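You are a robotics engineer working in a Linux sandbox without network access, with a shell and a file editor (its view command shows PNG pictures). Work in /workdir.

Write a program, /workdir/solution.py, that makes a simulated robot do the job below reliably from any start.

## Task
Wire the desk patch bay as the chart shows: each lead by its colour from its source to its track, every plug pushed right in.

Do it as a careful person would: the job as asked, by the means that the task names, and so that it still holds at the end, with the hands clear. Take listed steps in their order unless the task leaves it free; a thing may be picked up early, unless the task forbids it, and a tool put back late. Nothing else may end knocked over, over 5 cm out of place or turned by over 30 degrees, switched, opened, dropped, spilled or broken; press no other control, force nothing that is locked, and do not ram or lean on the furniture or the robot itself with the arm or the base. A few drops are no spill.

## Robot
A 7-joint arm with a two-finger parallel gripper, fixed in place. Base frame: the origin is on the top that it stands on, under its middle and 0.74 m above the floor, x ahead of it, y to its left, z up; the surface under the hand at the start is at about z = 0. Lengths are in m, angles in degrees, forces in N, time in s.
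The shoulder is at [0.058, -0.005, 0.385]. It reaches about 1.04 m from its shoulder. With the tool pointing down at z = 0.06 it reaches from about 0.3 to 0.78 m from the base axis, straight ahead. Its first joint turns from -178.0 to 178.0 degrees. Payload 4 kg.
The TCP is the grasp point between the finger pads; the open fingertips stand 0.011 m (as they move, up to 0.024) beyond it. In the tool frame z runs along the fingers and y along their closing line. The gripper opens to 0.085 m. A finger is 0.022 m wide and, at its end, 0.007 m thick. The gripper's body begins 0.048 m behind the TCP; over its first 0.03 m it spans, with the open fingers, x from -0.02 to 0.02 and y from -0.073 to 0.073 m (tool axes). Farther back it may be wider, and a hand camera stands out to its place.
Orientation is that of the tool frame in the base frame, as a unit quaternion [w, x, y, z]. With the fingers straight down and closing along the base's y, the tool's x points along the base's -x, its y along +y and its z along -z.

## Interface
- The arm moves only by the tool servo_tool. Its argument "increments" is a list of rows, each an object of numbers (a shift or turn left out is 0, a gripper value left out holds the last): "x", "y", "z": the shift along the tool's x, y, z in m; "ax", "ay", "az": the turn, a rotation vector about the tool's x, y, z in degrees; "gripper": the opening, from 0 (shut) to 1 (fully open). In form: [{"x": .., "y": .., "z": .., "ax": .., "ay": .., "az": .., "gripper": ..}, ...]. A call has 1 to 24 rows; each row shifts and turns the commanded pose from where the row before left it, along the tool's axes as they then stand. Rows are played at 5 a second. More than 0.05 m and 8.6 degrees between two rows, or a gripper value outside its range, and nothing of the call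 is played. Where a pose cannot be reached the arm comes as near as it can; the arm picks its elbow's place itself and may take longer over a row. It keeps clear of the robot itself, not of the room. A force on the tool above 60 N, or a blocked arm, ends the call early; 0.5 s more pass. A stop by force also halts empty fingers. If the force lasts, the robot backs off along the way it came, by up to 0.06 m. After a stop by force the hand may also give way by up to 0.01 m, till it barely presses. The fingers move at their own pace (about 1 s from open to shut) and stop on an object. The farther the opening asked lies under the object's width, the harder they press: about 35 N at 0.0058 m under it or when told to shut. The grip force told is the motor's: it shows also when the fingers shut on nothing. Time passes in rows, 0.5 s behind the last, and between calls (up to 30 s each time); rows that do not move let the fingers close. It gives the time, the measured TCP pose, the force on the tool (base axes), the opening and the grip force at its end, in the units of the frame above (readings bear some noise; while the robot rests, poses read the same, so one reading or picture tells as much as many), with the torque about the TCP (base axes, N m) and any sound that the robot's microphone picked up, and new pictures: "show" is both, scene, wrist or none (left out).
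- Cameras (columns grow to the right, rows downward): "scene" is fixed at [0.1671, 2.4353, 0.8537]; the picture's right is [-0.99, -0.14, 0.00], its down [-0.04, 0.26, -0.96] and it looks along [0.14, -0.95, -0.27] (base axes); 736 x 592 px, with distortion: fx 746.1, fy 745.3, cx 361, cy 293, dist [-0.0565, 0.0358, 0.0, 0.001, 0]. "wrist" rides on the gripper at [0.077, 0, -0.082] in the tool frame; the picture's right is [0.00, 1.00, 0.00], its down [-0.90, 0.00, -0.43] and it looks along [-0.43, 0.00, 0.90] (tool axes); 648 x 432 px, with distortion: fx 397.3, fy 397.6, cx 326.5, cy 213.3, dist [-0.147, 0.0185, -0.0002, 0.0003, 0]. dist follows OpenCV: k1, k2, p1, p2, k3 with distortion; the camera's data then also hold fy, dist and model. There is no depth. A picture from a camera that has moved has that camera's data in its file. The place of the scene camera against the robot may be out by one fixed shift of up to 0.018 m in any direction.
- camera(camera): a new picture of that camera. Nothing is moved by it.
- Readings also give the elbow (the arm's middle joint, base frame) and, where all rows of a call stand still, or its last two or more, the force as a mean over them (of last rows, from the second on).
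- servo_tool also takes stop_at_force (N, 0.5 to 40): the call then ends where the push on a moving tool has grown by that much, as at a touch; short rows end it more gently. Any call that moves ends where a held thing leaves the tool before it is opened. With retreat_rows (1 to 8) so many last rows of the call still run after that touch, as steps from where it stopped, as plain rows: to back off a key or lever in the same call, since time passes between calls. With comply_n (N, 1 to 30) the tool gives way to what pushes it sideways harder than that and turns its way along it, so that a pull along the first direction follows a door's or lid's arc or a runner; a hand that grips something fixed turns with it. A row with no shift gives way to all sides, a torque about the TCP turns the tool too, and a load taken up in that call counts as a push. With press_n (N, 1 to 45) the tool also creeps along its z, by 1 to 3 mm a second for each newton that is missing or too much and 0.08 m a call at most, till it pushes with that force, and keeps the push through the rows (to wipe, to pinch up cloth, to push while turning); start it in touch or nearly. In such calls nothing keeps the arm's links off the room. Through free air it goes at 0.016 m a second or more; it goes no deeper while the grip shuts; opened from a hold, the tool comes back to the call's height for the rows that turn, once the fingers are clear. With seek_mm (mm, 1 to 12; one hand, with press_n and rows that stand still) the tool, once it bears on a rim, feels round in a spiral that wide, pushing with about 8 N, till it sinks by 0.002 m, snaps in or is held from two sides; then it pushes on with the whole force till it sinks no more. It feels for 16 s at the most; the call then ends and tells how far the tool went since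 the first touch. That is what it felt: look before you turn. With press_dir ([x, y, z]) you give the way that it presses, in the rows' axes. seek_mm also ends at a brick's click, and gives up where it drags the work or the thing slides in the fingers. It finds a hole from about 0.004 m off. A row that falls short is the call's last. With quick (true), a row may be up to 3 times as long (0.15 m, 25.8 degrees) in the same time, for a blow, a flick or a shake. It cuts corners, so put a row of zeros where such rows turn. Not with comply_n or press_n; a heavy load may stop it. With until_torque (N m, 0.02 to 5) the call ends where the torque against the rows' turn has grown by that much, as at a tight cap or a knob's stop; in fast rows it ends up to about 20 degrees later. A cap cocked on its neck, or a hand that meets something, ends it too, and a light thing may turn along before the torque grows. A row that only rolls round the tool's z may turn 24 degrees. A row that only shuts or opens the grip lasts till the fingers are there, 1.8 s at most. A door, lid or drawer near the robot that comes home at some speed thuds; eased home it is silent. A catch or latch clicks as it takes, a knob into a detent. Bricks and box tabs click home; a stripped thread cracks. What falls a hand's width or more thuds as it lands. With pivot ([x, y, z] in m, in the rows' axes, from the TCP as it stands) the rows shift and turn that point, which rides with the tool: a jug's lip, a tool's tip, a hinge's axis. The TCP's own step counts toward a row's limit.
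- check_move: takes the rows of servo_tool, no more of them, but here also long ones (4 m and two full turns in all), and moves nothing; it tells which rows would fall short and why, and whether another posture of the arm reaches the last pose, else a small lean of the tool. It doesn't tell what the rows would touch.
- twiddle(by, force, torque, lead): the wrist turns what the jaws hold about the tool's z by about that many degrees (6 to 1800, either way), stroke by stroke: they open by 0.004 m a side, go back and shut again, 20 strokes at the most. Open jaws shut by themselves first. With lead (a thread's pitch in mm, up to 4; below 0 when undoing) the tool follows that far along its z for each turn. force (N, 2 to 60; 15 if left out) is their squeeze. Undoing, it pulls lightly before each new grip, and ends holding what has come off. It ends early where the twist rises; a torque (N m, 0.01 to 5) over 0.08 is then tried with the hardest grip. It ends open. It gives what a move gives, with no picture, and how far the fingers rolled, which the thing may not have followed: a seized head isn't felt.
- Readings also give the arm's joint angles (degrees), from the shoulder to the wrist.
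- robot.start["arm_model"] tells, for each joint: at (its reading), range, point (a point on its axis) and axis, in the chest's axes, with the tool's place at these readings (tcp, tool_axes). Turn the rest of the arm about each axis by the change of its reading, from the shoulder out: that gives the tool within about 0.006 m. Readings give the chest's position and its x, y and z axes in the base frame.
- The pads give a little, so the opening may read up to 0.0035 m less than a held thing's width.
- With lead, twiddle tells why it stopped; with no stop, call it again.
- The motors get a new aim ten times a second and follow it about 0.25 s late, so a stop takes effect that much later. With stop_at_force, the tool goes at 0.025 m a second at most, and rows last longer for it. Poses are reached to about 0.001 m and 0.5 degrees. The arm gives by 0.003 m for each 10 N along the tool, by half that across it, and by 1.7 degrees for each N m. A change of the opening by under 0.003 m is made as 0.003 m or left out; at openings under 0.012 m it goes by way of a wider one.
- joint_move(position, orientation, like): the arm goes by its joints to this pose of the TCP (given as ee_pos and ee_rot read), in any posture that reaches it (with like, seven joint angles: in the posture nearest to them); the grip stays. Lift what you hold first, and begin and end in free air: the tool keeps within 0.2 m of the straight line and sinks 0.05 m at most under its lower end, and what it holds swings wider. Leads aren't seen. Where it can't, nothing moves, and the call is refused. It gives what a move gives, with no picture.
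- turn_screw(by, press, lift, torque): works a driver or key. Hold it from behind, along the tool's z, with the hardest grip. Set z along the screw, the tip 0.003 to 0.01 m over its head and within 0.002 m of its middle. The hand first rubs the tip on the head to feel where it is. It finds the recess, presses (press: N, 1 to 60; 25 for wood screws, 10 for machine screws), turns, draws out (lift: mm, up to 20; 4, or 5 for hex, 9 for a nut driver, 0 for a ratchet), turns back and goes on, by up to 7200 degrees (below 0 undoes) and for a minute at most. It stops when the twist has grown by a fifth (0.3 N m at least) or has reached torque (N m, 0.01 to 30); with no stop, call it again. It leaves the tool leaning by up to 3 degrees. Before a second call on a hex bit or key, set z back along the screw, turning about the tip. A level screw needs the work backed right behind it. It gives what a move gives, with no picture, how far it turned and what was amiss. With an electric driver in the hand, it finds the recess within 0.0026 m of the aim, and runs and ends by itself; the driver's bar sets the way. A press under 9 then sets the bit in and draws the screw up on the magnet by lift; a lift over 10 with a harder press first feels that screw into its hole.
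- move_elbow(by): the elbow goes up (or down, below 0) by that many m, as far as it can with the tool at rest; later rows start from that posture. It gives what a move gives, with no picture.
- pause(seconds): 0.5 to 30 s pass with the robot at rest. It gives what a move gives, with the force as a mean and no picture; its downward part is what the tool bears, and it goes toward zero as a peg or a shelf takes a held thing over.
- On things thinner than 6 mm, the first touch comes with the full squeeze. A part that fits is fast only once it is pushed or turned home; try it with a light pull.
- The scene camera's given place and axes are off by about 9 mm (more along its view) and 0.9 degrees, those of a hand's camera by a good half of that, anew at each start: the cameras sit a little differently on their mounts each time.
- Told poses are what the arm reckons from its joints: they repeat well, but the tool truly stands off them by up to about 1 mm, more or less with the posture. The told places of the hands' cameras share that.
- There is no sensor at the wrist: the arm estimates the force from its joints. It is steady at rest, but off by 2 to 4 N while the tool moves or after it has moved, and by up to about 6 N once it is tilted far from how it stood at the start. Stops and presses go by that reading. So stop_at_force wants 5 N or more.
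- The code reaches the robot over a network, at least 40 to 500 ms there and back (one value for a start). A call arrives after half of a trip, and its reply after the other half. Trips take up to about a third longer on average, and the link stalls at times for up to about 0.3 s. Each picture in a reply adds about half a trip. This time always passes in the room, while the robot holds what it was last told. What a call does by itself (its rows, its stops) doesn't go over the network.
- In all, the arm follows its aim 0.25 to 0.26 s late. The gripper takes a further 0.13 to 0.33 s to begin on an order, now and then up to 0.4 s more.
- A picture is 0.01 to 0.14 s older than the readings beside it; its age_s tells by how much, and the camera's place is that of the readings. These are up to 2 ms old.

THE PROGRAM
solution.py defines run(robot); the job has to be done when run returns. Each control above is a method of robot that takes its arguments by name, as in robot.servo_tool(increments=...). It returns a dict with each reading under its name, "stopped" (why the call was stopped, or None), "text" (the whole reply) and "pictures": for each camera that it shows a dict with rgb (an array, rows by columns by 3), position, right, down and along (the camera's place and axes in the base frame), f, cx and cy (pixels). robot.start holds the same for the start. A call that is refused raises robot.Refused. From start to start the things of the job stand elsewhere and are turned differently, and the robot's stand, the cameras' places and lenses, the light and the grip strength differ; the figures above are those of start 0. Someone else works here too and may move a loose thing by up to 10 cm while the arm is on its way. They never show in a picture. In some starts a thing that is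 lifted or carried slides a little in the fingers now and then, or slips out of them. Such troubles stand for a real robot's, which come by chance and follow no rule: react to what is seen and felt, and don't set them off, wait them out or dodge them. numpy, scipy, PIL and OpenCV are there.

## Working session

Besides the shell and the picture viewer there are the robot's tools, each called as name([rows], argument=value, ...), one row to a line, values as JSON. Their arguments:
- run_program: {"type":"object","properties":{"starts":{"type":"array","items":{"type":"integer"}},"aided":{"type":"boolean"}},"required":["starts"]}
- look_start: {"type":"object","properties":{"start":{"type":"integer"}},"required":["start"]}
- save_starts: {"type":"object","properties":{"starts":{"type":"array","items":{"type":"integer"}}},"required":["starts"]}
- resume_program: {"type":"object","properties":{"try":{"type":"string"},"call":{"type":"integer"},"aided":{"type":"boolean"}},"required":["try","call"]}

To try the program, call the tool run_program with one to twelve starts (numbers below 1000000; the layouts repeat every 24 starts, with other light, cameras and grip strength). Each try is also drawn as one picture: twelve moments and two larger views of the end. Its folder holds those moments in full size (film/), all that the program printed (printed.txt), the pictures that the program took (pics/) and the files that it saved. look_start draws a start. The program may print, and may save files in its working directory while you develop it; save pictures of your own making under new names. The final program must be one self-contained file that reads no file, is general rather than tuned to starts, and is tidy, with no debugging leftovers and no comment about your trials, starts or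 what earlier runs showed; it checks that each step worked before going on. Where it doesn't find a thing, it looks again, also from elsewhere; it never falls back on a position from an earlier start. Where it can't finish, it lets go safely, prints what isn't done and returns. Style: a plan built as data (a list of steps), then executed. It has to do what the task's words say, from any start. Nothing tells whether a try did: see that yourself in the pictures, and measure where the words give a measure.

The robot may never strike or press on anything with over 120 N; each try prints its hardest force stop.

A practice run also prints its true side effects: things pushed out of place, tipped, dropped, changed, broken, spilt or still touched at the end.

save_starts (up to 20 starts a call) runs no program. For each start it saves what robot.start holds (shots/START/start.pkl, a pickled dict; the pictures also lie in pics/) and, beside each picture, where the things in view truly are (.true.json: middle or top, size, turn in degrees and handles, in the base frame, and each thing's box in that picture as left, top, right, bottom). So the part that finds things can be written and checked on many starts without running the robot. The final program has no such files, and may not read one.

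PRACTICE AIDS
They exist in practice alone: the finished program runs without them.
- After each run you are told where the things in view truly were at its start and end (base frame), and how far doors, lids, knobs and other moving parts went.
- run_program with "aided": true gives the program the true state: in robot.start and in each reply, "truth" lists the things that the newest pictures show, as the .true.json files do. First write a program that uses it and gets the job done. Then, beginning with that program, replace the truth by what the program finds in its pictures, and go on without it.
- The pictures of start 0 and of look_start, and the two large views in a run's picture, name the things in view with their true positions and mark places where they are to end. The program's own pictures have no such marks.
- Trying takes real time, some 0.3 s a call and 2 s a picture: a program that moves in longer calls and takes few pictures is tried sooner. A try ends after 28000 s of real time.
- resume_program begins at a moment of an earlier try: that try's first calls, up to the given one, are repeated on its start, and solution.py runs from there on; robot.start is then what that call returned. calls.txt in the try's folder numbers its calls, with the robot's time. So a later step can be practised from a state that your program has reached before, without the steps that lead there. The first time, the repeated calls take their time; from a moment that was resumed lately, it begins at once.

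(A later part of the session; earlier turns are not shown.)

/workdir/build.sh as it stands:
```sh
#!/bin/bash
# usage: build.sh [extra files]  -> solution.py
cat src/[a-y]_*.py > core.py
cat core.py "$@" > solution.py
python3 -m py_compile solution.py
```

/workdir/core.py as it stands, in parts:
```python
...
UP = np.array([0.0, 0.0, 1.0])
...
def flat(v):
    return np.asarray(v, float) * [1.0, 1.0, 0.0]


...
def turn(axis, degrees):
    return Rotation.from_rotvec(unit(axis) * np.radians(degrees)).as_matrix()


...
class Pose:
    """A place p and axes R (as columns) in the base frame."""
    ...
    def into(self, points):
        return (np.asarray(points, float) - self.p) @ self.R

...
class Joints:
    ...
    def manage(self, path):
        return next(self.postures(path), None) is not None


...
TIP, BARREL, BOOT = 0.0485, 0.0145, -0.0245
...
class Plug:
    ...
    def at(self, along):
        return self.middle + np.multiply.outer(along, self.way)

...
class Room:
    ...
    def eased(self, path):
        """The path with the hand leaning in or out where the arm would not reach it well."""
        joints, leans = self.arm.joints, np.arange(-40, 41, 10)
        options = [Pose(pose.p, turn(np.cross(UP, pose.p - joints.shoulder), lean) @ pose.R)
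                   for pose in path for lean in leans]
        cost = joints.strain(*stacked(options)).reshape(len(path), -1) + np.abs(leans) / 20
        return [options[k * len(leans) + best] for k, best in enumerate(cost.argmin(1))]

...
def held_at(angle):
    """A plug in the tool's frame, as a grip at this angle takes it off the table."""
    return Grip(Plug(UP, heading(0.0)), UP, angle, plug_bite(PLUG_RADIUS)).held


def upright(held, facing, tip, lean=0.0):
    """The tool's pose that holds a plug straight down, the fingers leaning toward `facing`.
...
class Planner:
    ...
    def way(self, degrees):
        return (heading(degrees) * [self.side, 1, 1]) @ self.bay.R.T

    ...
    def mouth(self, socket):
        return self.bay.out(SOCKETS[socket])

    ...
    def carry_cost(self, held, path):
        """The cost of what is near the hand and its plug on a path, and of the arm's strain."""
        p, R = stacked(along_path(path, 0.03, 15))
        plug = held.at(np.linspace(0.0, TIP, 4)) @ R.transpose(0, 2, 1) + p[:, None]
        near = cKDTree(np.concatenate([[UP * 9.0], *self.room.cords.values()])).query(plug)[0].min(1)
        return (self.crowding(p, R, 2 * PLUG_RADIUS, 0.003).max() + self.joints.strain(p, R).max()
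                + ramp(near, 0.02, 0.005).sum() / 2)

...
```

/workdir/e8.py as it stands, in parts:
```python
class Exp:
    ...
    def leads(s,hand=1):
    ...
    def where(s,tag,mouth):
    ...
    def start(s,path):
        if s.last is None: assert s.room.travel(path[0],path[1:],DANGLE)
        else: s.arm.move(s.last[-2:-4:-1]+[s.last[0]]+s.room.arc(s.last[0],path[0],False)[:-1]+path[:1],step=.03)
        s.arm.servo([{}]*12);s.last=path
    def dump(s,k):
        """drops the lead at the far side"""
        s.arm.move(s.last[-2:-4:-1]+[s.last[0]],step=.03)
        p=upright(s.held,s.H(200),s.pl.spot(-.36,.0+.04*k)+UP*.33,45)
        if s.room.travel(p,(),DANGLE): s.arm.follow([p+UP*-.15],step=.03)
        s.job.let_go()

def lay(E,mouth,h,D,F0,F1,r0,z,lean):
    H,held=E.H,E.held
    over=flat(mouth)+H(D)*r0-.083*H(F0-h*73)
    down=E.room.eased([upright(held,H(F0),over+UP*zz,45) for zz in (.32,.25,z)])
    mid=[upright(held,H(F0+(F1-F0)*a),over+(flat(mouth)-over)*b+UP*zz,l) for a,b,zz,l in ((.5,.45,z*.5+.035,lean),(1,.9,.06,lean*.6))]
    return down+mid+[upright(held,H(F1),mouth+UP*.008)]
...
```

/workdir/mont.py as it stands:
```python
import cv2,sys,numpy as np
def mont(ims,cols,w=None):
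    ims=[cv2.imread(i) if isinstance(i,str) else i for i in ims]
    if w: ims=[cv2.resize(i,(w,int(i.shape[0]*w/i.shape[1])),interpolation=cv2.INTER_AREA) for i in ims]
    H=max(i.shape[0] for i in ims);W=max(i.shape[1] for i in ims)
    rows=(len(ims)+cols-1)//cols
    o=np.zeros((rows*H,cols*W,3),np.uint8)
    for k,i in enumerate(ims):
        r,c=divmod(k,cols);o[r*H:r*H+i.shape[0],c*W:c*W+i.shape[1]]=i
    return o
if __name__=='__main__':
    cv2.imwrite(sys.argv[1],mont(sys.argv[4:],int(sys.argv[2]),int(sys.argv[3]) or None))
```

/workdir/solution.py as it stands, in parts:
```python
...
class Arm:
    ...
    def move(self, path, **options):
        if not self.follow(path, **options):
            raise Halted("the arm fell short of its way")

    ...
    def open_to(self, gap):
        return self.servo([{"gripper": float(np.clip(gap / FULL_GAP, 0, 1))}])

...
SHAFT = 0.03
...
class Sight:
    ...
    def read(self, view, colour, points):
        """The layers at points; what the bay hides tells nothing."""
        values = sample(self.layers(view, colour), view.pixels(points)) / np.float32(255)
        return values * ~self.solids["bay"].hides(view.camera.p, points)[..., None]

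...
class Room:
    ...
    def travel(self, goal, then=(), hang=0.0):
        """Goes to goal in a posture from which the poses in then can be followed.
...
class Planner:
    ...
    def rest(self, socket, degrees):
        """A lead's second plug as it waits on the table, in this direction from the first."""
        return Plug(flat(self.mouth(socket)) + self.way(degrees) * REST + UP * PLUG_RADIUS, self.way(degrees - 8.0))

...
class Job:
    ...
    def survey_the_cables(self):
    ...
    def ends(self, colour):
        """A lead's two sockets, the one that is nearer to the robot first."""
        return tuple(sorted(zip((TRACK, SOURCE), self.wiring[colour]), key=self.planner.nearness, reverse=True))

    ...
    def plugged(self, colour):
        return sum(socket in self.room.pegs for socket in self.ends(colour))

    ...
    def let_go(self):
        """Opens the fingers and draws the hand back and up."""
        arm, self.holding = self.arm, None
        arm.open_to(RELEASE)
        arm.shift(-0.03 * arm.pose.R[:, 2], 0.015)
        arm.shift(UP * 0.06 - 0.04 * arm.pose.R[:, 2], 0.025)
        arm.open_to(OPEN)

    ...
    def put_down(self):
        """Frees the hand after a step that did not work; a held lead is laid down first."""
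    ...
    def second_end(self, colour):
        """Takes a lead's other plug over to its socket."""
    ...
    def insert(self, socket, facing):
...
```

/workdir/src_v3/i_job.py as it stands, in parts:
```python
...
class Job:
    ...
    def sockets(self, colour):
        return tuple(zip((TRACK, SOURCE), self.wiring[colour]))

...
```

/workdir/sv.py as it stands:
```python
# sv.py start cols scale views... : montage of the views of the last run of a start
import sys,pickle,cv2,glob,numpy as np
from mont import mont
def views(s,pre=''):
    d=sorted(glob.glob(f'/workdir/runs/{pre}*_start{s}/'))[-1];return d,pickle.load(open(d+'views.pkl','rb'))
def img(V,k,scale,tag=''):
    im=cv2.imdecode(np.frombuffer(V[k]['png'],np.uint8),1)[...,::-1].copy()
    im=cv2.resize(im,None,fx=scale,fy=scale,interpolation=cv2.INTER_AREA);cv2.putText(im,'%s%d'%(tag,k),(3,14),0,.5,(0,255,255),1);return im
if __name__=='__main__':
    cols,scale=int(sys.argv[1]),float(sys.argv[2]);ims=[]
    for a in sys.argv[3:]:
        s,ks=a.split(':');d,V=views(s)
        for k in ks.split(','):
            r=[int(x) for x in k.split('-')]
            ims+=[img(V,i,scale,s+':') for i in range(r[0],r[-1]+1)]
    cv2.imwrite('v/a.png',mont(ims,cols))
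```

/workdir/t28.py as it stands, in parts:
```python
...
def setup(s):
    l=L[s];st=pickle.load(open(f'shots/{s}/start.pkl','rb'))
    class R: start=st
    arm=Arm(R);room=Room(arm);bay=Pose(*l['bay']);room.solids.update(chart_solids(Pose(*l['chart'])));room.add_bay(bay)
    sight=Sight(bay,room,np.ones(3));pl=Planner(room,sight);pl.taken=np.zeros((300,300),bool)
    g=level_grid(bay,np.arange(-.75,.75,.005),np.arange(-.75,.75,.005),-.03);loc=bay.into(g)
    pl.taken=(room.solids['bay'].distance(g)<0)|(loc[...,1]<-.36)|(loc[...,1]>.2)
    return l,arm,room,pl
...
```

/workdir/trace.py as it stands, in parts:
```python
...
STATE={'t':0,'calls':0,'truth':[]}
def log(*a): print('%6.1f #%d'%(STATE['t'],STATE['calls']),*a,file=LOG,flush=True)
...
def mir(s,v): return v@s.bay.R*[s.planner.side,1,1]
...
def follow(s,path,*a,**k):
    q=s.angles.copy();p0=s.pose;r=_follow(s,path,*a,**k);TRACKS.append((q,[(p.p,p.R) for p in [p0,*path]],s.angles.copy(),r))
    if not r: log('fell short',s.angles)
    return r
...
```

```bash
cd /workdir && for s in 2 4 5 7; do echo "== $s"; grep -h " R " runs/032_start$s/log.txt | grep -v "step[12]" | sed 's/.* R //; s/  */ /g; s/, /,/g' | cut -c1-90; done
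```

```text
== 2
failed (260,385,195,0.29,0.09,40) 
green laid h1 F255 r212 D235 z11 h217 t76 m[-1,-98,96]
green laid h1 F225 r246 D247 z7 h244 t83 m[-4,-99,81]
green hang r183 D272 z72 h3 t5 m[-10,-163,260]
green laid h1 F195 r268 D239 z7 h246 t83 m[-37,-98,77]
failed (265,180,295,0.29,0.09,40) 
red laid h-1 F235 r248 D252 z16 h268 t67 m[-72,-84,103]
red laid h-1 F265 r221 D252 z21 h46 t60 m[-2,-109,131]
red hang r259 D243 z73 h218 t6 m[-115,-204,262]
red laid h-1 F295 r223 D240 z18 h25 t63 m[-12,-112,123]
failed (260,385,195,0.29,0.09,40) 
orange laid h1 F255 m[-51,-84,133]
orange laid h1 F225 m[-46,-89,98]
orange hang m[4,-167,266]
orange laid h1 F195 m[-82,-63,90]
== 4
blue hang r185 D271 z74 h350 t6 m[-2,-164,262]
blue step0 r316 D261 z8 h248 t82 m[10,-194,72]
blue laid h1 F255 r207 D224 z13 h203 t73 m[-18,-100,101]
blue laid h1 F225 r244 D231 z8 h224 t82 m[-29,-100,86]
blue laid h1 F195 r256 D227 z7 h229 t83 m[-49,-89,80]
blue hang r179 D270 z67 h7 t5 m[-14,-160,255]
blue laid h1 F255 r225 D249 z7 h236 t83 m[16,-95,82]
yellow hang r263 D240 z75 h176 t13 m[-111,-199,259]
yellow step0 r262 D236 z18 h281 t64 m[-150,-165,121]
yellow laid h-1 F235 r257 D242 z9 h244 t80 m[-81,-79,91]
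yellow laid h-1 F265 r275 D246 z11 h233 t76 m[-68,-98,93]
yellow laid h-1 F295 r266 D273 z7 h263 t83 m[-17,-111,81]
yellow hang r249 D241 z69 h172 t11 m[-106,-193,255]
yellow laid h-1 F235 r258 D247 z8 h254 t82 m[-80,-86,89]
white hang r196 D273 z76 h344 t5 m[0,-172,264]
white step0 r206 D275 z24 h250 t52 m[37,-155,134]
white laid h1 F255 r196 D262 z18 h101 t63 m[-46,-91,130]
white laid h1 F225 r246 D226 z8 h218 t81 m[-39,-99,87]
white laid h1 F195 r159 D266 z19 h94 t62 m[-69,-65,116]
white hang r191 D273 z69 h351 t6 m[-3,-166,258]
white laid h1 F255 r258 D254 z10 h247 t78 m[6,-112,90]
== 5
blue hang r260 D243 z72 h218 t7 m[-118,-204,260]
blue step0 r302 D269 z8 h323 t82 m[-113,-230,72]
blue laid h-1 F265 r221 D290 z12 h308 t74 m[-20,-101,92]
blue laid h-1 F295 r258 D294 z8 h300 t81 m[8,-113,79]
blue laid h-1 F235 r202 D273 z12 h295 t74 m[-58,-81,91]
blue hang r254 D248 z67 h218 t11 m[-111,-204,253]
blue laid h-1 F265 r219 D289 z12 h306 t75 m[-24,-98,91]
yellow hang r199 D272 z82 h338 t6 m[1,-173,266]
yellow step0 r297 D253 z8 h229 t82 m[6,-200,77]
yellow laid h1 F225 r209 D198 z15 h171 t70 m[-65,-81,107]
yellow laid h1 F195 r251 D211 z8 h211 t83 m[-69,-77,85]
yellow laid h1 F255 r209 D223 z11 h206 t76 m[-19,-96,93]
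yellow hang r192 D272 z74 h351 t6 m[-5,-166,259]
yellow laid h1 F225 r233 D218 z9 h209 t80 m[-45,-90,89]
white hang r244 D242 z74 h217 t6 m[-115,-197,263]
white step0 r270 D251 z14 h296 t71 m[-145,-192,105]
white laid h-1 F265 r244 D255 z10 h262 t78 m[-59,-81,86]
white laid h-1 F295 r279 D254 z12 h246 t75 m[-46,-105,86]
white laid h-1 F235 r236 D258 z11 h269 t77 m[-64,-76,84]
white hang r248 D242 z68 h200 t7 m[-109,-193,256]
white laid h-1 F265 r270 D254 z14 h257 t71 m[-61,-97,91]
== 7
failed (265,180,265,0.29,0.09,40) 
blue laid h-1 F295 r207 D311 z15 h326 t69 m[21,-86,113]
blue laid h-1 F235 r157 D307 z17 h331 t66 m[-12,-75,115]
blue hang r257 D243 z91 h230 t4 m[-113,-208,278]
blue laid h-1 F265 r201 D305 z15 h323 t69 m[6,-86,111]
failed (260,385,225,0.29,0.09,40) 
failed (260,385,195,0.29,0.09,40) 
failed (260,385,255,0.29,0.09,40) 
failed (260,385,225,0.29,0.09,40) 
white hang r224 D237 z74 h323 t7 m[-121,-216,261]
white step0 r165 D243 z14 h234 t71 m[-147,-213,101]
white laid h-1 F265 r145 D250 z34 h281 t22 m[-42,-90,163]
white laid h-1 F295 r164 D240 z12 h27 t74 m[28,-88,105]
white laid h-1 F235 r150 D251 z13 h242 t74 m[-71,-97,125]
white hang r223 D236 z71 h323 t9 m[-123,-216,259]
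white laid h-1 F265 r130 D263 z24 h274 t51 m[-51,-72,142]
```

```bash
cd /workdir && cat > t32.py <<'P'
from t28 import *
import t28
def up2(held,F,tip,L,lean):
    R=turn(np.cross(UP,L),lean)@upright(held,F,tip).R
    return Pose(tip-R@held.at(TIP),R)
def lay(pl,held,mouth,h,D,F0,L0,F1,r0=.29,z=.09,lean=40):
    H=lambda d:pl.way(np.float64(d))
    over=flat(mouth)+H(D)*r0-.083*H(L0-h*73)
    down=pl.room.eased([up2(held,H(F0),over+UP*zz,H(L0),45) for zz in (.32,.25,z)])
    mid=[up2(held,H(F0+(F1-F0)*a),over+(flat(mouth)-over)*b+UP*zz,H(L0+(F1-L0)*a),l) for a,b,zz,l in ((.5,.45,z*.5+.035,lean),(1,.9,.06,lean*.6))]
    return down+mid+[upright(held,H(F1),mouth+UP*.008)]
if __name__=='__main__':
  VR=[(260,385,385,225),(260,355,385,225),(260,325,385,225),(260,355,385,245)]
  VW=[(270,180,145,275),(270,200,145,275),(270,220,145,275),(270,200,145,305),(270,150,145,275)]
  for s in range(24):
    l,arm,room,pl=setup(s);held=held_at(40);col=lambda c:c if pl.side>0 else 5-c
    o='%2d sh%s '%(s,np.round(pl.bay.into(arm.joints.shoulder)[:2]*[pl.side,1],2))
    for sock,h in (((0,2),1),((0,4),1),((0,5),1),((1,1),-1),((1,3),-1),((1,5),-1)):
        m=pl.mouth((sock[0],col(sock[1])))
        for v in (VR if h>0 else VW):
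            p=lay(pl,held,m,h,*v);c=pl.carry_cost(held,p[:-1])
            o+=('x' if c>50 else '%d'%min(c,9)) if arm.joints.manage(p) else '.'
        o+=' '
    print(o,flush=True)
P
time python3 t32.py
```

```text
 0 sh[ 0.42 -0.21] 0000 0000 00x0 000.0 00000 00000 
 1 sh[ 0.48 -0.27] 0000 0000 0000 ..... 000.0 00000 
 2 sh[ 0.38 -0.26] 0000 0000 00.0 000.0 00000 00000 
 3 sh[ 0.38 -0.27] 0000 0000 00.0 000.0 00000 00000 
 4 sh[ 0.39 -0.27] 0000 0000 00.0 000.0 00000 00000 
 5 sh[ 0.44 -0.27] 0000 0000 0000 ..... 00000 00000 
 6 sh[ 0.47 -0.16] 0000 0000 0000 000.0 00000 00000 
 7 sh[ 0.44 -0.17] 0000 0000 0000 000.0 00000 00000 
 8 sh[ 0.34 -0.27] 0000 00.0 0... 00000 00000 00000 
 9 sh[ 0.38 -0.27] 0000 0000 00.0 000.0 00000 00000 
10 sh[ 0.41 -0.26] 0000 0000 0000 000.0 00000 00000 
11 sh[ 0.18 -0.25] 0... .... .... 00000 0000. ..0.. 
12 sh[ 0.38 -0.25] 0000 0000 00.0 000.0 00000 00000 
13 sh[ 0.38 -0.25] 0000 0000 00.0 000.0 00000 00000 
14 sh[ 0.44 -0.27] 0000 0000 0000 ..... 00000 00000 
15 sh[ 0.43 -0.25] 0000 0000 0000 000.0 00000 00000 
16 sh[ 0.44 -0.27] 0000 0000 0000 ..... 00000 00000 
17 sh[ 0.34 -0.26] 0000 00.0 0... 00000 00000 00000 
18 sh[ 0.38 -0.26] 0000 0000 00.0 000.0 00000 00000 
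19 sh[ 0.38 -0.26] 0000 0000 00.0 000.0 00000 00000 
20 sh[ 0.38 -0.27] 0000 0000 00.0 000.0 00000 00000 Traceback (most recent call last):
  File "/workdir/t32.py", line 16, in <module>
    l,arm,room,pl=setup(s);held=held_at(40);col=lambda c:c if pl.side>0 else 5-c
                  ~~~~~^^^
  File "/workdir/t28.py", line 8, in setup
    l=L[s];st=pickle.load(open(f'shots/{s}/start.pkl','rb'))
      ~^^^
KeyError: 21

real	0m26.634s
user	0m26.113s
sys	0m0.194s
```

```bash
cd /workdir && grep -v "view \|plugs " runs/032_start7/log.txt | sed -n '/R failed (260/,+6p' | cut -c1-170 | head -8; python3 - <<'P'
s=open('e8.py').read()
head=s[:s.index('def lay(E,')]
t=open('t32.py').read()
fn=t[t.index('def up2'):t.index("if __name__")]
open('e9.py','w').write(head+fn+'''
def arch(E,tag):
    E.job.survey_the_cables()
    L=[t for t in STATE['truth'] if t['name']==E.colour+' patch lead']
    a,b=(E.pl.mouth(x) for x in E.job.ends(E.colour))
    P=[int(t['yaw']) for t in STATE['truth'] if t['name']==E.colour+' plug']
    log('R arch',tag,L and np.int32(mir(E.job,np.array(L[0]['centre'])-flat(a+b)/2)*1000).tolist(),P)
def finish(E,sockets,F1):
    job=E.job;job.wiring[E.colour]=[dict(sockets)[0],dict(sockets)[1]]
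    job.last_seen[E.colour]=E.pl.rest(sockets[0],255).middle
    job.insert(sockets[0],E.H(F1));job.survey_the_cables()
    for _ in range(2):
        try: job.second_end(E.colour);break
        except Halted: job.put_down()
    arch(E,'done')
def spin(E,socket,Fa,Fb):
    job,arm=E.job,E.arm;held=held_at(40);tip=E.pl.mouth(socket)-UP*SHAFT
    P=[upright(held,E.H(f),tip) for f in np.linspace(Fa,Fb,8)]
    pre=P[0]+(UP*.06-.07*P[0].R[:,2])
    assert job.room.travel(pre,P)
    arm.move([P[0]+-.03*P[0].R[:,2],P[0]],step=.01);arm.open_to(0.)
    arm.move(P[1:],angle=5);log('R spun',arm.gap,arm.force,STATE['reply']['ft_torque']);job.let_go();arch(E,'spun')
def _run(robot):
    E=Exp(robot);pl=E.pl;arm=E.arm;job=E.job
    col=lambda c:c if pl.side>0 else 5-c
    pick=int(robot.start['ee_pos'][0]*1e4)%4
    for c in job.wiring: job.wiring[c]=[col(0),col(0)]
    for k in range(3):
        h=(-1,-1,1)[k]
        if not E.leads(h): break
        socks=((0,col(4)),(1,col(2))) if h>0 else ((1,col(3)),(0,col(1)))
        mouth=pl.mouth(socks[0])
        VV=[(270,190,145,225,.29),(270,190,115,225,.29),(270,190,145,255,.32),(270,190,180,225,.33)]
        VV=VV[pick:]+VV[:pick] if h<0 else [(260,370,385,225,.29)]
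        if k==1: VV=VV[::-1]+[(270,190,145,225,.3)]
        for n,v in enumerate(VV):
            path=lay(pl,E.held,mouth,h,*v)
            try:
                E.start(path)
                arm.move(path[1:3],step=.015,angle=6);E.where('  land',mouth)
                arm.move(path[3:],step=.015,angle=6)
                E.where('laid L%d F%d'%v[2:4],mouth)
            except (Halted,AssertionError) as e: log('R failed',v,e);E.last=None;arm.follow([arm.pose+UP*.2])
        if not E.last: job.let_go()
        elif k==0: E.dump(k)
        else:
            finish(E,socks,v[3])
            if k==1 and job.plugged(E.colour)==2: spin(E,socks[0],280,190)
''')
P
./build.sh trace.py e9.py && python3 -c "import ast;ast.parse(open('solution.py').read())"
```

```text
 282.2 #167 R failed (260, 385, 225, 0.29, 0.09, 40) 
 285.1 #170 fell short [-103.9  -61.8  -65.8  107.3  -58.   117.7 -174.9]
 285.1 #170 travel failed Pose([0.388 0.438 0.379] z[-0.05 -0.1  -0.99])
 285.1 #170 R failed (260, 385, 195, 0.29, 0.09, 40) 
 288.8 #173 fell short [-103.9  -59.7  -65.8  106.4  -56.8  117.6 -174.9]
 291.7 #176 fell short [-103.2  -57.9  -65.   105.8  -55.7  117.4 -175.4]
 294.4 #179 fell short [-103.   -58.3  -65.3  105.5  -56.2  117.5 -175.6]
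 294.4 #180 R failed (260, 385, 255, 0.29, 0.09, 40) 
```

run_program(starts=[2,4,7,10], aided=true)

```text
start 2: the program ran to its end; ended at 864 s after 501 calls; force stops 0; side effects: none; picture: runs/033_start2/film.png
truly, at the start (base frame, m): red patch lead middle [0.39, 0.154, 0.005]; red plug middle [0.272, 0.158, 0.006], turned -81.0 degrees; red plug middle [0.278, 0.119, 0.007], turned -81.0 degrees; yellow patch lead middle [0.688, -0.288, 0.003]; yellow plug middle [0.57, -0.287, 0.006], turned -80.0 degrees; yellow plug middle [0.578, -0.331, 0.006], turned -80.0 degrees; green patch lead middle [0.334, 0.239, 0.003]; green plug middle [0.216, 0.246, 0.006], turned -82.0 degrees; green plug middle [0.222, 0.202, 0.006], turned -82.0 degrees; blue patch lead middle [0.803, -0.395, 0.003]; blue plug middle [0.698, -0.45, 0.006], turned -52.0 degrees; blue plug middle [0.726, -0.485, 0.006], turned -52.0 degrees; white patch lead middle [0.802, -0.229, 0.004]; white plug middle [0.71, -0.301, 0.008], turned -39.0 degrees; white plug middle [0.74, -0.331, 0.006], turned -42.0 degrees; orange patch lead middle [0.384, 0.116, 0.003]
truly, at the end (base frame, m): red patch lead middle [0.579, -0.085, 0.084]; red plug middle [0.522, -0.038, 0.052], turned -96.0 degrees; red plug middle [0.544, -0.151, 0.052], turned -1.0 degrees; yellow patch lead middle [0.688, -0.288, 0.003]; yellow plug middle [0.57, -0.287, 0.006], turned -80.0 degrees; yellow plug middle [0.578, -0.331, 0.006], turned -80.0 degrees; green patch lead middle [0.387, -0.136, 0.021]; green plug middle [0.294, -0.095, 0.007], turned 39.0 degrees; green plug middle [0.291, -0.194, 0.007], turned 121.0 degrees; blue patch lead middle [0.803, -0.395, 0.003]; blue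 plug middle [0.698, -0.45, 0.006], turned -52.0 degrees; blue plug middle [0.726, -0.485, 0.006], turned -52.0 degrees; white patch lead middle [0.802, -0.229, 0.004]; white plug middle [0.71, -0.301, 0.008], turned -39.0 degrees; white plug middle [0.74, -0.331, 0.006], turned -42.0 degrees; orange patch lead middle [0.48, -0.102, 0.14]

start 4: the program ran to its end; ended at 882 s after 501 calls; force stops 0; side effects: none; picture: runs/033_start4/film.png
truly, at the start (base frame, m): red patch lead middle [0.755, 0.265, 0.003]; red plug middle [0.718, 0.378, 0.006], turned -150.0 degrees; red plug middle [0.679, 0.356, 0.006], turned -151.0 degrees; yellow patch lead middle [0.349, 0.032, 0.025]; yellow plug middle [0.27, 0.112, 0.006], turned -124.0 degrees; yellow plug middle [0.246, 0.074, 0.007], turned -124.0 degrees; green patch lead middle [0.902, 0.33, 0.003]; green plug middle [0.831, 0.424, 0.006], turned -131.0 degrees; green plug middle [0.801, 0.391, 0.006], turned -131.0 degrees; blue plug middle [0.233, -0.284, 0.006], turned -120.0 degrees; white patch lead middle [0.424, -0.178, 0.003]; white plug middle [0.317, -0.129, 0.006], turned -103.0 degrees; orange patch lead middle [0.513, 0.189, 0.024]; orange plug middle [0.552, 0.293, 0.007], turned -166.0 degrees; orange plug middle [0.508, 0.28, 0.007], turned -162.0 degrees
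truly, at the end (base frame, m): red patch lead middle [0.755, 0.265, 0.003]; red plug middle [0.718, 0.378, 0.006], turned -150.0 degrees; red plug middle [0.679, 0.356, 0.006], turned -151.0 degrees; yellow patch lead middle [0.593, 0.091, 0.113]; yellow plug middle [0.552, 0.158, 0.052], turned -161.0 degrees; yellow plug middle [0.529, 0.045, 0.052], turned -81.0 degrees; green patch lead middle [0.902, 0.33, 0.003]; green plug middle [0.831, 0.424, 0.006], turned -131.0 degrees; green plug middle [0.801, 0.391, 0.006], turned -131.0 degrees; blue patch lead middle [0.435, 0.19, 0.019]; blue plug middle [0.329, 0.236, 0.007], turned 67.0 degrees; blue plug middle [0.35, 0.142, 0.007], turned 149.0 degrees; white patch lead middle [0.492, 0.109, 0.146]; white plug middle [0.45, 0.057, 0.052], turned 1.0 degrees; white plug middle [0.563, 0.079, 0.052], turned 94.0 degrees; orange patch lead middle [0.514, 0.189, 0.024]

start 7: the program ran to its end; ended at 841 s after 488 calls; force stops 0; side effects: none; picture: runs/033_start7/film.png
truly, at the start (base frame, m): red patch lead middle [0.625, 0.416, 0.003]; red plug middle [0.57, 0.52, 0.006], turned -141.0 degrees; red plug middle [0.535, 0.492, 0.006], turned -141.0 degrees; yellow patch lead middle [0.299, 0.085, 0.003]; yellow plug middle [0.22, 0.174, 0.006], turned -125.0 degrees; green patch lead middle [0.801, 0.389, 0.003]; green plug middle [0.754, 0.498, 0.006], turned -145.0 degrees; green plug middle [0.717, 0.472, 0.006], turned -145.0 degrees; white plug middle [0.277, -0.004, 0.007], turned -141.0 degrees; orange patch lead middle [0.645, 0.317, 0.003]; orange plug middle [0.581, 0.406, 0.006], turned -146.0 degrees; orange plug middle [0.544, 0.381, 0.006], turned -146.0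 degrees
truly, at the end (base frame, m): red patch lead middle [0.625, 0.416, 0.003]; red plug middle [0.57, 0.52, 0.006], turned -141.0 degrees; red plug middle [0.535, 0.492, 0.007], turned -141.0 degrees; yellow patch lead middle [0.49, 0.252, 0.078]; yellow plug middle [0.356, 0.317, 0.013], turned -114.0 degrees; yellow plug middle [0.493, 0.151, 0.052], turned 1.0 degrees; green patch lead middle [0.801, 0.389, 0.003]; green plug middle [0.754, 0.498, 0.006], turned -145.0 degrees; green plug middle [0.717, 0.472, 0.006], turned -145.0 degrees; blue patch lead middle [0.371, 0.25, 0.017]; blue plug middle [0.361, 0.365, 0.009], turned -4.0 degrees; blue plug middle [0.322, 0.309, 0.007], turned 96.0 degrees; orange patch lead middle [0.452, 0.198, 0.152]; orange plug middle [0.414, 0.163, 0.052], turned 1.0 degrees; orange plug middle [0.527, 0.186, 0.052], turned 85.0 degrees

start 10: the program ran to its end; ended at 793 s after 491 calls; force stops 0; side effects: none; picture: runs/033_start10/film.png
truly, at the start (base frame, m): red patch lead middle [0.128, 0.365, 0.006]; red plug middle [0.131, 0.245, 0.007], turned 10.0 degrees; red plug middle [0.172, 0.257, 0.006], turned 12.0 degrees; yellow patch lead middle [0.719, 0.197, 0.003]; yellow plug middle [0.654, 0.098, 0.006], turned -22.0 degrees; yellow plug middle [0.696, 0.082, 0.006], turned -22.0 degrees; green patch lead middle [0.087, 0.395, 0.003]; green plug middle [0.05, 0.284, 0.006], turned -29.0 degrees; blue patch lead middle [0.851, 0.184, 0.003]; blue plug middle [0.847, 0.065, 0.006], turned 13.0 degrees; blue plug middle [0.89, 0.075, 0.006], turned 13.0 degrees; white patch lead middle [0.792, 0.276, 0.003]; white plug middle [0.768, 0.161, 0.006], turned 0.0 degrees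; white plug middle [0.813, 0.16, 0.006], turned 0.0 degrees; orange patch lead middle [0.292, 0.191, 0.003]; orange plug middle [0.304, 0.081, 0.006], turned 5.0 degrees
truly, at the end (base frame, m): red patch lead middle [0.522, 0.301, 0.085]; red plug middle [0.446, 0.292, 0.052], turned -54.0 degrees; red plug middle [0.542, 0.228, 0.052], turned 48.0 degrees; yellow patch lead middle [0.719, 0.197, 0.003]; yellow plug middle [0.654, 0.098, 0.006], turned -22.0 degrees; yellow plug middle [0.696, 0.082, 0.006], turned -22.0 degrees; green patch lead middle [0.575, 0.127, 0.021]; green plug middle [0.484, 0.085, 0.007], turned 85.0 degrees; green plug middle [0.533, 0.023, 0.007], turned 157.0 degrees; blue patch lead middle [0.851, 0.184, 0.003]; blue plug middle [0.847, 0.065, 0.006], turned 13.0 degrees; blue plug middle [0.89, 0.075, 0.006], turned 13.0 degrees; white patch lead middle [0.792, 0.276, 0.003]; white plug middle [0.768, 0.161, 0.006], turned 0.0 degrees; white plug middle [0.813, 0.16, 0.006], turned 0.0 degrees; orange patch lead middle [0.441, 0.271, 0.154]
```

```bash
cd /workdir && for s in 2 4 7 10; do echo "== $s"; grep -h " R \| ! \|Error\|found.* D" runs/033_start$s/log.txt | sed 's/.* R //; s/  */ /g; s/, /,/g' | awk '/ land /{printf "%s %s %s %s | ", $3,$4,$6,$7; next}{print}' | cut -c1-120; done
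```

```text
== 2
r271 D257 h326 t20 | green laid L145 F255 r206 D293 z13 h313 t74 m[-20,-98,100]
r391 D267 h305 t82 | green laid L180 F225 r184 D274 z13 h299 t72 m[-59,-75,102]
r299 D272 h311 t82 | green laid L145 F225 r192 D273 z11 h298 t76 m[-59,-74,93]
r245 D261 h311 t15 | green laid L115 F225 r175 D271 z11 h299 t76 m[-67,-63,91]
failed (270,190,115,225,0.29) 
r334 D275 h306 t82 | red laid L145 F225 r200 D274 z14 h295 t72 m[-55,-77,96]
r368 D263 h298 t82 | red laid L180 F225 r182 D268 z11 h293 t76 m[-67,-65,95]
r341 D273 h311 t82 | red laid L145 F255 r235 D276 z8 h290 t82 m[-39,-96,84]
r308 D275 h320 t82 | red laid L145 F225 r196 D273 z10 h299 t79 m[-60,-77,89]
 401.3 #217 found red (0.032 -0.154 0.009 h309) r185 D272
arch done [-15,12,160] [179,0]
spun 0.0133 [ 0.1 4.5 -0.7] [-0.65,-0.23,-0.28]
arch spun [-18,31,153] [-95,-1]
r264 D252 h333 t82 | orange laid L385 F225 m[-31,-86,84]
 765.4 #440 found orange (-0.089 -0.153 0.013 h166) r201 D216
arch done [-14,-42,140] []
== 4
r323 D272 h334 t80 | blue laid L180 F225 r175 D279 z16 h306 t67 m[-55,-75,106]
r250 D251 h315 t10 | blue laid L145 F225 r192 D272 z12 h297 t74 m[-60,-76,97]
r247 D259 h322 t5 | blue laid L115 F225 r187 D270 z13 h298 t73 m[-66,-70,97]
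r359 D257 h262 t82 | blue laid L145 F255 r216 D270 z10 h288 t78 m[-52,-84,90]
r347 D256 h260 t83 | yellow laid L145 F255 r246 D263 z8 h269 t82 m[-50,-97,93]
r244 D239 h157 t82 | yellow laid L115 F225 r234 D264 z11 h259 t76 m[-55,-84,88]
r300 D240 h221 t88 | yellow laid L145 F225 r231 D245 z8 h258 t82 m[-81,-65,89]
r373 D250 h253 t86 | yellow laid L180 F225 r222 D250 z8 h267 t82 m[-78,-67,91]
r308 D238 h215 t88 | yellow laid L145 F225 r235 D244 z8 h254 t82 m[-82,-65,89]
 450.6 #245 found yellow (-0.071 -0.165 0.009 h264) r218 D244
arch done [-20,0,158] [-161,0]
spun 0.0132 [ 4.9 3. -0.6] [0.24,0.25,0.25]
arch spun [-18,24,155] [-161,-81]
r321 D259 h239 t82 | white laid L385 F225 r247 D238 z9 h233 t80 m[-22,-101,91]
 712.2 #408 found white (-0.047 -0.236 0.009 h221) r235 D239
 771.8 #434 found white (0.006 -0.267 0.009 h234) r244 D254
arch done [-20,-39,146] [1,94]
== 7
r267 D260 h322 t18 | blue laid L145 F255 r174 D308 z17 h328 t66 m[-6,-76,108]
r291 D277 h335 t76 | blue laid L180 F225 r173 D285 z16 h304 t67 m[-36,-66,106]
r243 D257 h328 t16 | blue laid L145 F225 r188 D280 z14 h298 t72 m[-41,-70,98]
r357 D283 h305 t82 | blue laid L115 F225 r170 D281 z13 h300 t72 m[-46,-59,95]
failed (270,190,115,225,0.29) 
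r230 D251 h298 t31 | yellow laid L145 F225 r206 D252 z12 h272 t75 m[-78,-55,96]
r353 D267 h315 t82 | yellow laid L180 F225 r220 D264 z14 h285 t70 m[-63,-78,99]
r288 D278 h330 t78 | yellow laid L145 F255 r244 D276 z19 h291 t64 m[-34,-103,107]
r289 D273 h316 t80 | yellow laid L145 F225 r218 D264 z13 h286 t72 m[-64,-76,96]
 426.5 #236 found yellow (-0.000 -0.180 0.018 h300) r213 D263
 440.4 #244 ! take the fingers came down on something
 452.7 #254 found yellow (0.001 -0.178 0.019 h300) r211 D263 (0.003 -0.178 0.009 h298) r211 D264
 464.8 #262 ! take the fingers came down on something
arch done [-20,-40,78] [-113,1]
 543.5 #311 ! take the fingers shut to 0.0 mm
r267 D272 h261 t82 | orange laid L385 F225 r247 D253 z8 h240 t82 m[6,-100,83]
 749.5 #430 found orange (0.011 -0.254 0.008 h221) r229 D254
arch done [-3,-28,152] [1,85]
== 10
r328 D276 h306 t81 | green laid L145 F225 r200 D275 z13 h295 t72 m[-52,-77,95]
r355 D278 h301 t82 | green laid L115 F225 r172 D274 z11 h300 t76 m[-63,-62,92]
r354 D269 h293 t82 | green laid L145 F255 r211 D276 z8 h294 t82 m[-44,-81,83]
r380 D260 h282 t82 | green laid L180 F225 r198 D261 z11 h282 t77 m[-71,-62,90]
r375 D271 h312 t82 | red laid L180 F225 r208 D271 z14 h289 t71 m[-54,-78,98]
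r330 D276 h315 t78 | red laid L145 F255 r207 D288 z13 h305 t74 m[-29,-89,93]
r245 D262 h318 t10 | red laid L115 F225 r202 D271 z11 h290 t77 m[-57,-71,85]
r303 D274 h308 t82 | red laid L145 F225 r183 D273 z12 h296 t74 m[-60,-65,90]
r302 D277 h319 t82 | red laid L145 F225 r176 D275 z11 h301 t77 m[-60,-65,91]
 429.2 #246 found red (0.034 -0.136 0.009 h316) r168 D273
arch done [-17,16,157] [-135,48]
spun 0.0132 [-2.3 -1.8 0.8] [0.23,-0.02,0.33]
arch spun [-19,36,147] [-54,48]
m[36,-219,153]    | orange laid L385 F225 m[-75,-8,121]
 704.0 #433 found orange (0.063 -0.084 0.030 h327) r52 D259 (-0.040 -0.031 0.083 h164) r112 D179
arch done [6,10,154] []
```

```bash
cd /workdir && awk '$1>426 && $1<466' runs/033_start7/log.txt | cut -c1-200; awk '$1>520 && $1<545' runs/033_start7/log.txt | cut -c1-220
```

```text
 426.5 #236 view 30 [0.52 0.31 0.38]
 426.5 #236 plugs yellow ['Plug([0.3598 0.3192 0.0177] [-0.95  0.24 -0.22] 0.85)err [-3.5  2.1  2.1] tilt 77/72', 'Plug([0.4971 0.1697 0.1048] [-0.13 -0.84 -0.53] 0.52)err [ 2.5  8.6 46.4] tilt 58/1']
 426.5 #236 found yellow (-0.000 -0.180 0.018 h300) r213 D263
 426.5 #236 to second [(0.8, 40, 85, 0.15), (0.8, 45, 85, 0.15), (0.8, 40, 95, 0.15), (0.9, 45, 95, 0.15), (0.9, 50, 85, 0.15)] 1.3s
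 426.5 #236 > take yellow Grip( a40 c0.4 Plug([0.3598 0.3192 0.0177] [-0.95  0.24 -0.22] 0.85)) [V29, V30] [Pose([0.38  0.313 0.077] z[-0.65 -0.06 -0.75]), Pose([0.38  0.313 0.105] z[ 0.  0. -1.]), Po
 435.1 #240 view 31 [0.39 0.38 0.19]
 435.1 #240 checked Plug([0.3605 0.3192 0.0186] [-0.95  0.24 -0.22] 0.91) err [-2.9  2.1  2.9] tilt 77/72
 437.7 #242 view 32 [0.37 0.37 0.15]
 437.7 #242 checked Plug([0.3614 0.3157 0.0092] [-0.93  0.33 -0.15] 0.94) err [-1.8 -0.4 -5.6] tilt 81/72
 440.4 #244 ! take the fingers came down on something
 440.4 #244 > put_down 
 445.8 #248 > second_end yellow 
 449.1 #251 view 33 [0.51 0.32 0.28]
 449.1 #251 plugs yellow ['Plug([0.3544 0.3171 0.009 ] [-0.96  0.25 -0.13] 0.82)err [-9.1  1.1 -5.6] tilt 82/73']
 452.7 #254 view 34 [0.39 0.38 0.3 ]
 452.7 #254 plugs yellow ['Plug([0.3603 0.3175 0.0187] [-0.95  0.25 -0.19] 0.86)err [-3.1  1.5  3.4] tilt 78/73', 'Plug([0.3586 0.3158 0.0094] [-0.95  0.28 -0.16] 0.66)err [-4.8  0.2 -5.5] tilt 80/73'
 452.7 #254 found yellow (0.001 -0.178 0.019 h300) r211 D263 (0.003 -0.178 0.009 h298) r211 D264
 452.7 #254 to second [(2.5, 50, 85, 0.15), (2.5, 55, 85, 0.15), (2.5, 50, 95, 0.15), (2.6, 55, 95, 0.15), (2.6, 50, 75, 0.15)] 1.1s
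 452.7 #254 > take yellow Grip( a50 c1.6 Plug([0.3603 0.3175 0.0187] [-0.95  0.25 -0.19] 0.86)) [V33, V34] [Pose([0.374 0.301 0.078] z[-0.41  0.38 -0.83]), Pose([0.37  0.306 0.105] z[ 0.  0. -1.]), Po
 459.1 #258 view 35 [0.34 0.26 0.2 ]
 459.1 #258 checked Plug([0.3614 0.3169 0.0176] [-0.94  0.24 -0.26] 0.91) err [-1.9  0.8  1.5] tilt 75/73
 461.8 #260 view 36 [0.32 0.28 0.15]
 461.8 #260 checked Plug([0.3642 0.3191 0.0092] [-0.96  0.23 -0.15] 0.95) err [ 0.7  2.9 -5.6] tilt 81/73
 464.8 #262 ! take the fingers came down on something
 464.8 #262 > put_down 
 521.3 #302 view 47 [ 0.36 -0.18  0.36]
 521.3 #302 plugs white ['Plug([ 0.2688 -0.1486  0.0091] [-0.88  0.45 -0.14] 0.83)err [-1.8  0.8  0.4] tilt 81/90', 'Plug([ 0.2922 -0.1246  0.0091] [-0.56  0.82 -0.14] 0.80)err [-2.4  0.3 -1.6] tilt 81/96']
 521.3 #302 found white (0.395 0.087 0.009 h288) (0.361 0.087 0.009 h259)
 521.3 #302 any grips 16 [Grip( a60f c0.0 Plug([ 0.2688 -0.1486  0.0091] [-0.88  0.45 -0.14] 0.83)), Grip( a60f c0.0 Plug([ 0.2922 -0.1246  0.0091] [-0.56  0.82 -0.14] 0.80)), Grip( a75f c0.2 Plug([ 0.2922 -0.1246  0.009
 521.3 #302 lanes 149 [[Pose([0.35  0.595 0.388] z[ 0.1   0.36 -0.93]), Pose([0.35  0.595 0.338] z[ 0.1   0.36 -0.93]), Pose([0.316 0.47  0.038] z[ 0.1   0.36 -0.93])]] 1.5s
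 521.3 #302 > take white Grip( a60f c0.0 Plug([ 0.2688 -0.1486  0.0091] [-0.88  0.45 -0.14] 0.83)) [V46, V47] [Pose([ 0.273 -0.151  0.089] z[-0.33  0.17 -0.93]), Pose([ 0.41  -0.247  0.44 ] z[ 0.05 -0.04 -1.  ]), Pose([ 
 536.0 #306 view 48 [ 0.36 -0.2   0.14]
 536.0 #306 checked Plug([ 0.2685 -0.1484  0.0095] [-0.89  0.46 -0.02] 0.89) err [-2.2  1.1  2.3] tilt 88/90
 538.5 #308 view 49 [ 0.36 -0.2   0.08]
 538.5 #308 checked Plug([ 0.2656 -0.1454  0.0147] [-0.78  0.45 -0.44] 0.41) err [-3.8  3.9  2.5] tilt 64/90
 543.5 #311 ! take the fingers shut to 0.0 mm
```

```bash
cd /workdir && python3 sv.py 3 .7 7:31,32,36,47,48,49
```

```text
(no output)
```

View /workdir/v/a.png

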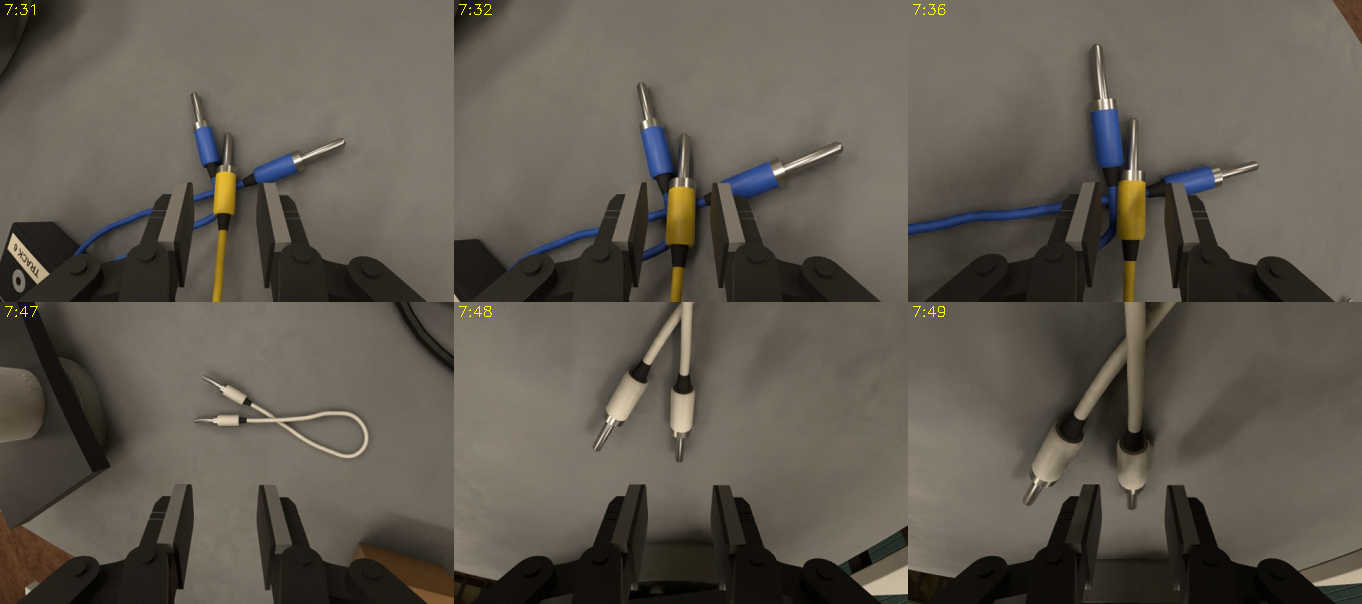

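```bash
cd /workdir && python3 - <<'P'
s=open('e9.py').read()
head=s[:s.index('def arch(E,tag)')]
open('e10.py','w').write(head+'''
def _run(robot):
    E=Exp(robot);pl=E.pl;arm=E.arm;job=E.job
    col=lambda c:c if pl.side>0 else 5-c
    pick=int(robot.start['ee_pos'][0]*1e4)
    for k in range(3):
        if not E.leads(1): break
        mouth=pl.mouth((0,col(2)))
        VV=[(260,350,395,225,.3),(260,350,395,255,.3),(260,325,385,235,.3),(260,370,415,240,.3)]
        j=(pick+k)%4;VV=VV[j:]+VV[:j]
        for n,v in enumerate(VV):
            path=lay(pl,E.held,mouth,1,*v)
            try:
                E.start(path)
                arm.move(path[1:3],step=.015,angle=6);E.where('  land',mouth)
                arm.move(path[3:],step=.015,angle=6)
                E.where('laid %d/%d/%d'%v[1:4],mouth)
            except (Halted,AssertionError) as e: log('R failed',v,e);E.last=None;arm.follow([arm.pose+UP*.2])
        if not E.last: job.let_go()
        else: E.dump(k)
''')
P
./build.sh trace.py e10.py && python3 -c "import ast;ast.parse(open('solution.py').read())"
```

```text
(no output)
```

run_program(starts=[9,10,15], aided=true)

```text
start 9: the program ran to its end; ended at 665 s after 322 calls; force stops 0; side effects: none; picture: runs/034_start9/film.png
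truly, at the start (base frame, m): red patch lead middle [0.255, 0.12, 0.003]; red plug middle [0.159, 0.051, 0.006], turned -43.0 degrees; red plug middle [0.192, 0.02, 0.006], turned -43.0 degrees; yellow patch lead middle [0.641, -0.231, 0.003]; yellow plug middle [0.54, -0.295, 0.006], turned -28.0 degrees; yellow plug middle [0.58, -0.316, 0.006], turned -28.0 degrees; green patch lead middle [0.345, 0.22, 0.003]; green plug middle [0.227, 0.23, 0.006], turned -84.0 degrees; green plug middle [0.232, 0.185, 0.006], turned -84.0 degrees; blue patch lead middle [0.62, -0.326, 0.003]; blue plug middle [0.562, -0.43, 0.006], turned -14.0 degrees; blue plug middle [0.606, -0.441, 0.006], turned -14.0 degrees; white patch lead middle [0.774, -0.292, 0.003]; white plug middle [0.685, -0.37, 0.006], turned -38.0 degrees; white plug middle [0.721, -0.397, 0.006], turned -38.0 degrees; orange patch lead middle [0.418, 0.094, 0.004]
truly, at the end (base frame, m): red patch lead middle [0.399, -0.221, 0.022]; red plug middle [0.321, -0.306, 0.007], turned -130.0 degrees; red plug middle [0.422, -0.319, 0.008], turned -106.0 degrees; yellow patch lead middle [0.511, -0.363, 0.007]; yellow plug middle [0.429, -0.277, 0.015], turned -97.0 degrees; yellow plug middle [0.402, -0.39, 0.007], turned -59.0 degrees; green patch lead middle [0.444, -0.23, 0.004]; green plug middle [0.332, -0.268, 0.007], turned -58.0 degrees; green plug middle [0.355, -0.302, 0.007], turned -62.0 degrees; blue patch lead middle [0.64, -0.334, 0.003]; blue plug middle [0.565, -0.429, 0.007], turned -28.0 degrees; blue plug middle [0.605, -0.441, 0.007], turned -22.0 degrees; white patch lead middle [0.774, -0.292, 0.003]; white plug middle [0.685, -0.37, 0.006], turned -38.0 degrees; white plug middle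 [0.721, -0.397, 0.006], turned -38.0 degrees; orange patch lead middle [0.418, 0.094, 0.004]

start 10: the program ran to its end; ended at 567 s after 289 calls; force stops 0; side effects: none; picture: runs/034_start10/film.png
truly, at the start (base frame, m): red patch lead middle [0.128, 0.365, 0.006]; red plug middle [0.131, 0.245, 0.007], turned 10.0 degrees; red plug middle [0.172, 0.257, 0.006], turned 12.0 degrees; yellow patch lead middle [0.719, 0.197, 0.003]; yellow plug middle [0.654, 0.098, 0.006], turned -22.0 degrees; yellow plug middle [0.696, 0.082, 0.006], turned -22.0 degrees; green patch lead middle [0.087, 0.395, 0.003]; green plug middle [0.05, 0.284, 0.006], turned -29.0 degrees; blue patch lead middle [0.851, 0.184, 0.003]; blue plug middle [0.847, 0.065, 0.006], turned 13.0 degrees; blue plug middle [0.89, 0.075, 0.006], turned 13.0 degrees; white patch lead middle [0.792, 0.276, 0.003]; white plug middle [0.768, 0.161, 0.006], turned 0.0 degrees; white plug middle [0.813, 0.16, 0.006], turned 0.0 degrees; orange patch lead middle [0.292, 0.191, 0.003]; orange plug middle [0.304, 0.081, 0.006], turned 5.0 degrees
truly, at the end (base frame, m): red patch lead middle [0.488, 0.053, 0.004]; red plug middle [0.39, -0.013, 0.008], turned 115.0 degrees; red plug middle [0.387, 0.088, 0.007], turned 45.0 degrees; yellow patch lead middle [0.718, 0.197, 0.003]; yellow plug middle [0.654, 0.098, 0.007], turned -22.0 degrees; yellow plug middle [0.697, 0.081, 0.007], turned -20.0 degrees; green patch lead middle [0.601, 0.126, 0.021]; green plug middle [0.544, 0.03, 0.007], turned 152.0 degrees; green plug middle [0.582, 0.024, 0.007], turned -143.0 degrees; blue patch lead middle [0.851, 0.184, 0.003]; blue plug middle [0.847, 0.065, 0.006],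 turned 13.0 degrees; blue plug middle [0.89, 0.075, 0.006], turned 13.0 degrees; white patch lead middle [0.792, 0.276, 0.003]; white plug middle [0.768, 0.161, 0.007], turned 0.0 degrees; white plug middle [0.813, 0.16, 0.006], turned 0.0 degrees; orange patch lead middle [0.448, 0.088, 0.012]

start 15: the program ran to its end; ended at 677 s after 555 calls; force stops 0; side effects: none; picture: runs/034_start15/film.png
truly, at the start (base frame, m): red patch lead middle [0.404, 0.722, 0.003]; red plug middle [0.294, 0.765, 0.006], turned -100.0 degrees; red plug middle [0.286, 0.721, 0.006], turned -100.0 degrees; yellow patch lead middle [0.301, 0.242, 0.004]; yellow plug middle [0.182, 0.231, 0.006], turned -62.0 degrees; yellow plug middle [0.204, 0.191, 0.006], turned -62.0 degrees; green patch lead middle [0.331, 0.803, 0.003]; green plug middle [0.223, 0.851, 0.006], turned -103.0 degrees; green plug middle [0.214, 0.807, 0.006], turned -103.0 degrees; blue patch lead middle [0.294, 0.016, 0.003]; blue plug middle [0.176, 0.019, 0.006], turned -80.0 degrees; blue plug middle [0.183, -0.025, 0.006], turned -81.0 degrees; white patch lead middle [0.412, 0.164, 0.003]; white plug middle [0.294, 0.151, 0.006], turned -72.0 degrees; white plug middle [0.308, 0.108, 0.006], turned -72.0 degrees; orange patch lead middle [0.274, 0.626, 0.003]
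truly, at the end (base frame, m): red patch lead middle [0.404, 0.722, 0.003]; red plug middle [0.294, 0.765, 0.006], turned -100.0 degrees; red plug middle [0.286, 0.721, 0.006], turned -100.0 degrees; yellow patch lead middle [0.151, 0.324, 0.011]; yellow plug middle [0.093, 0.412, 0.007], turned 6.0 degrees; yellow plug middle [0.065, 0.381, 0.008], turned 46.0 degrees; green patch lead middle [0.331, 0.803, 0.003]; green plug middle [0.223, 0.851, 0.006], turned -103.0 degrees; green plug middle [0.214, 0.807, 0.006], turned -103.0 degrees; blue patch lead middle [0.16, 0.567, 0.022]; blue plug middle [0.05, 0.567, 0.007], turned -2.0 degrees; blue plug middle [0.084, 0.482, 0.007], turned -53.0 degrees; white patch lead middle [0.159, 0.518, 0.009]; white plug middle [0.057, 0.491, 0.014], turned -60.0 degrees; white plug middle [0.059, 0.45, 0.007], turned -67.0 degrees; orange patch lead middle [0.275, 0.626, 0.003]
```

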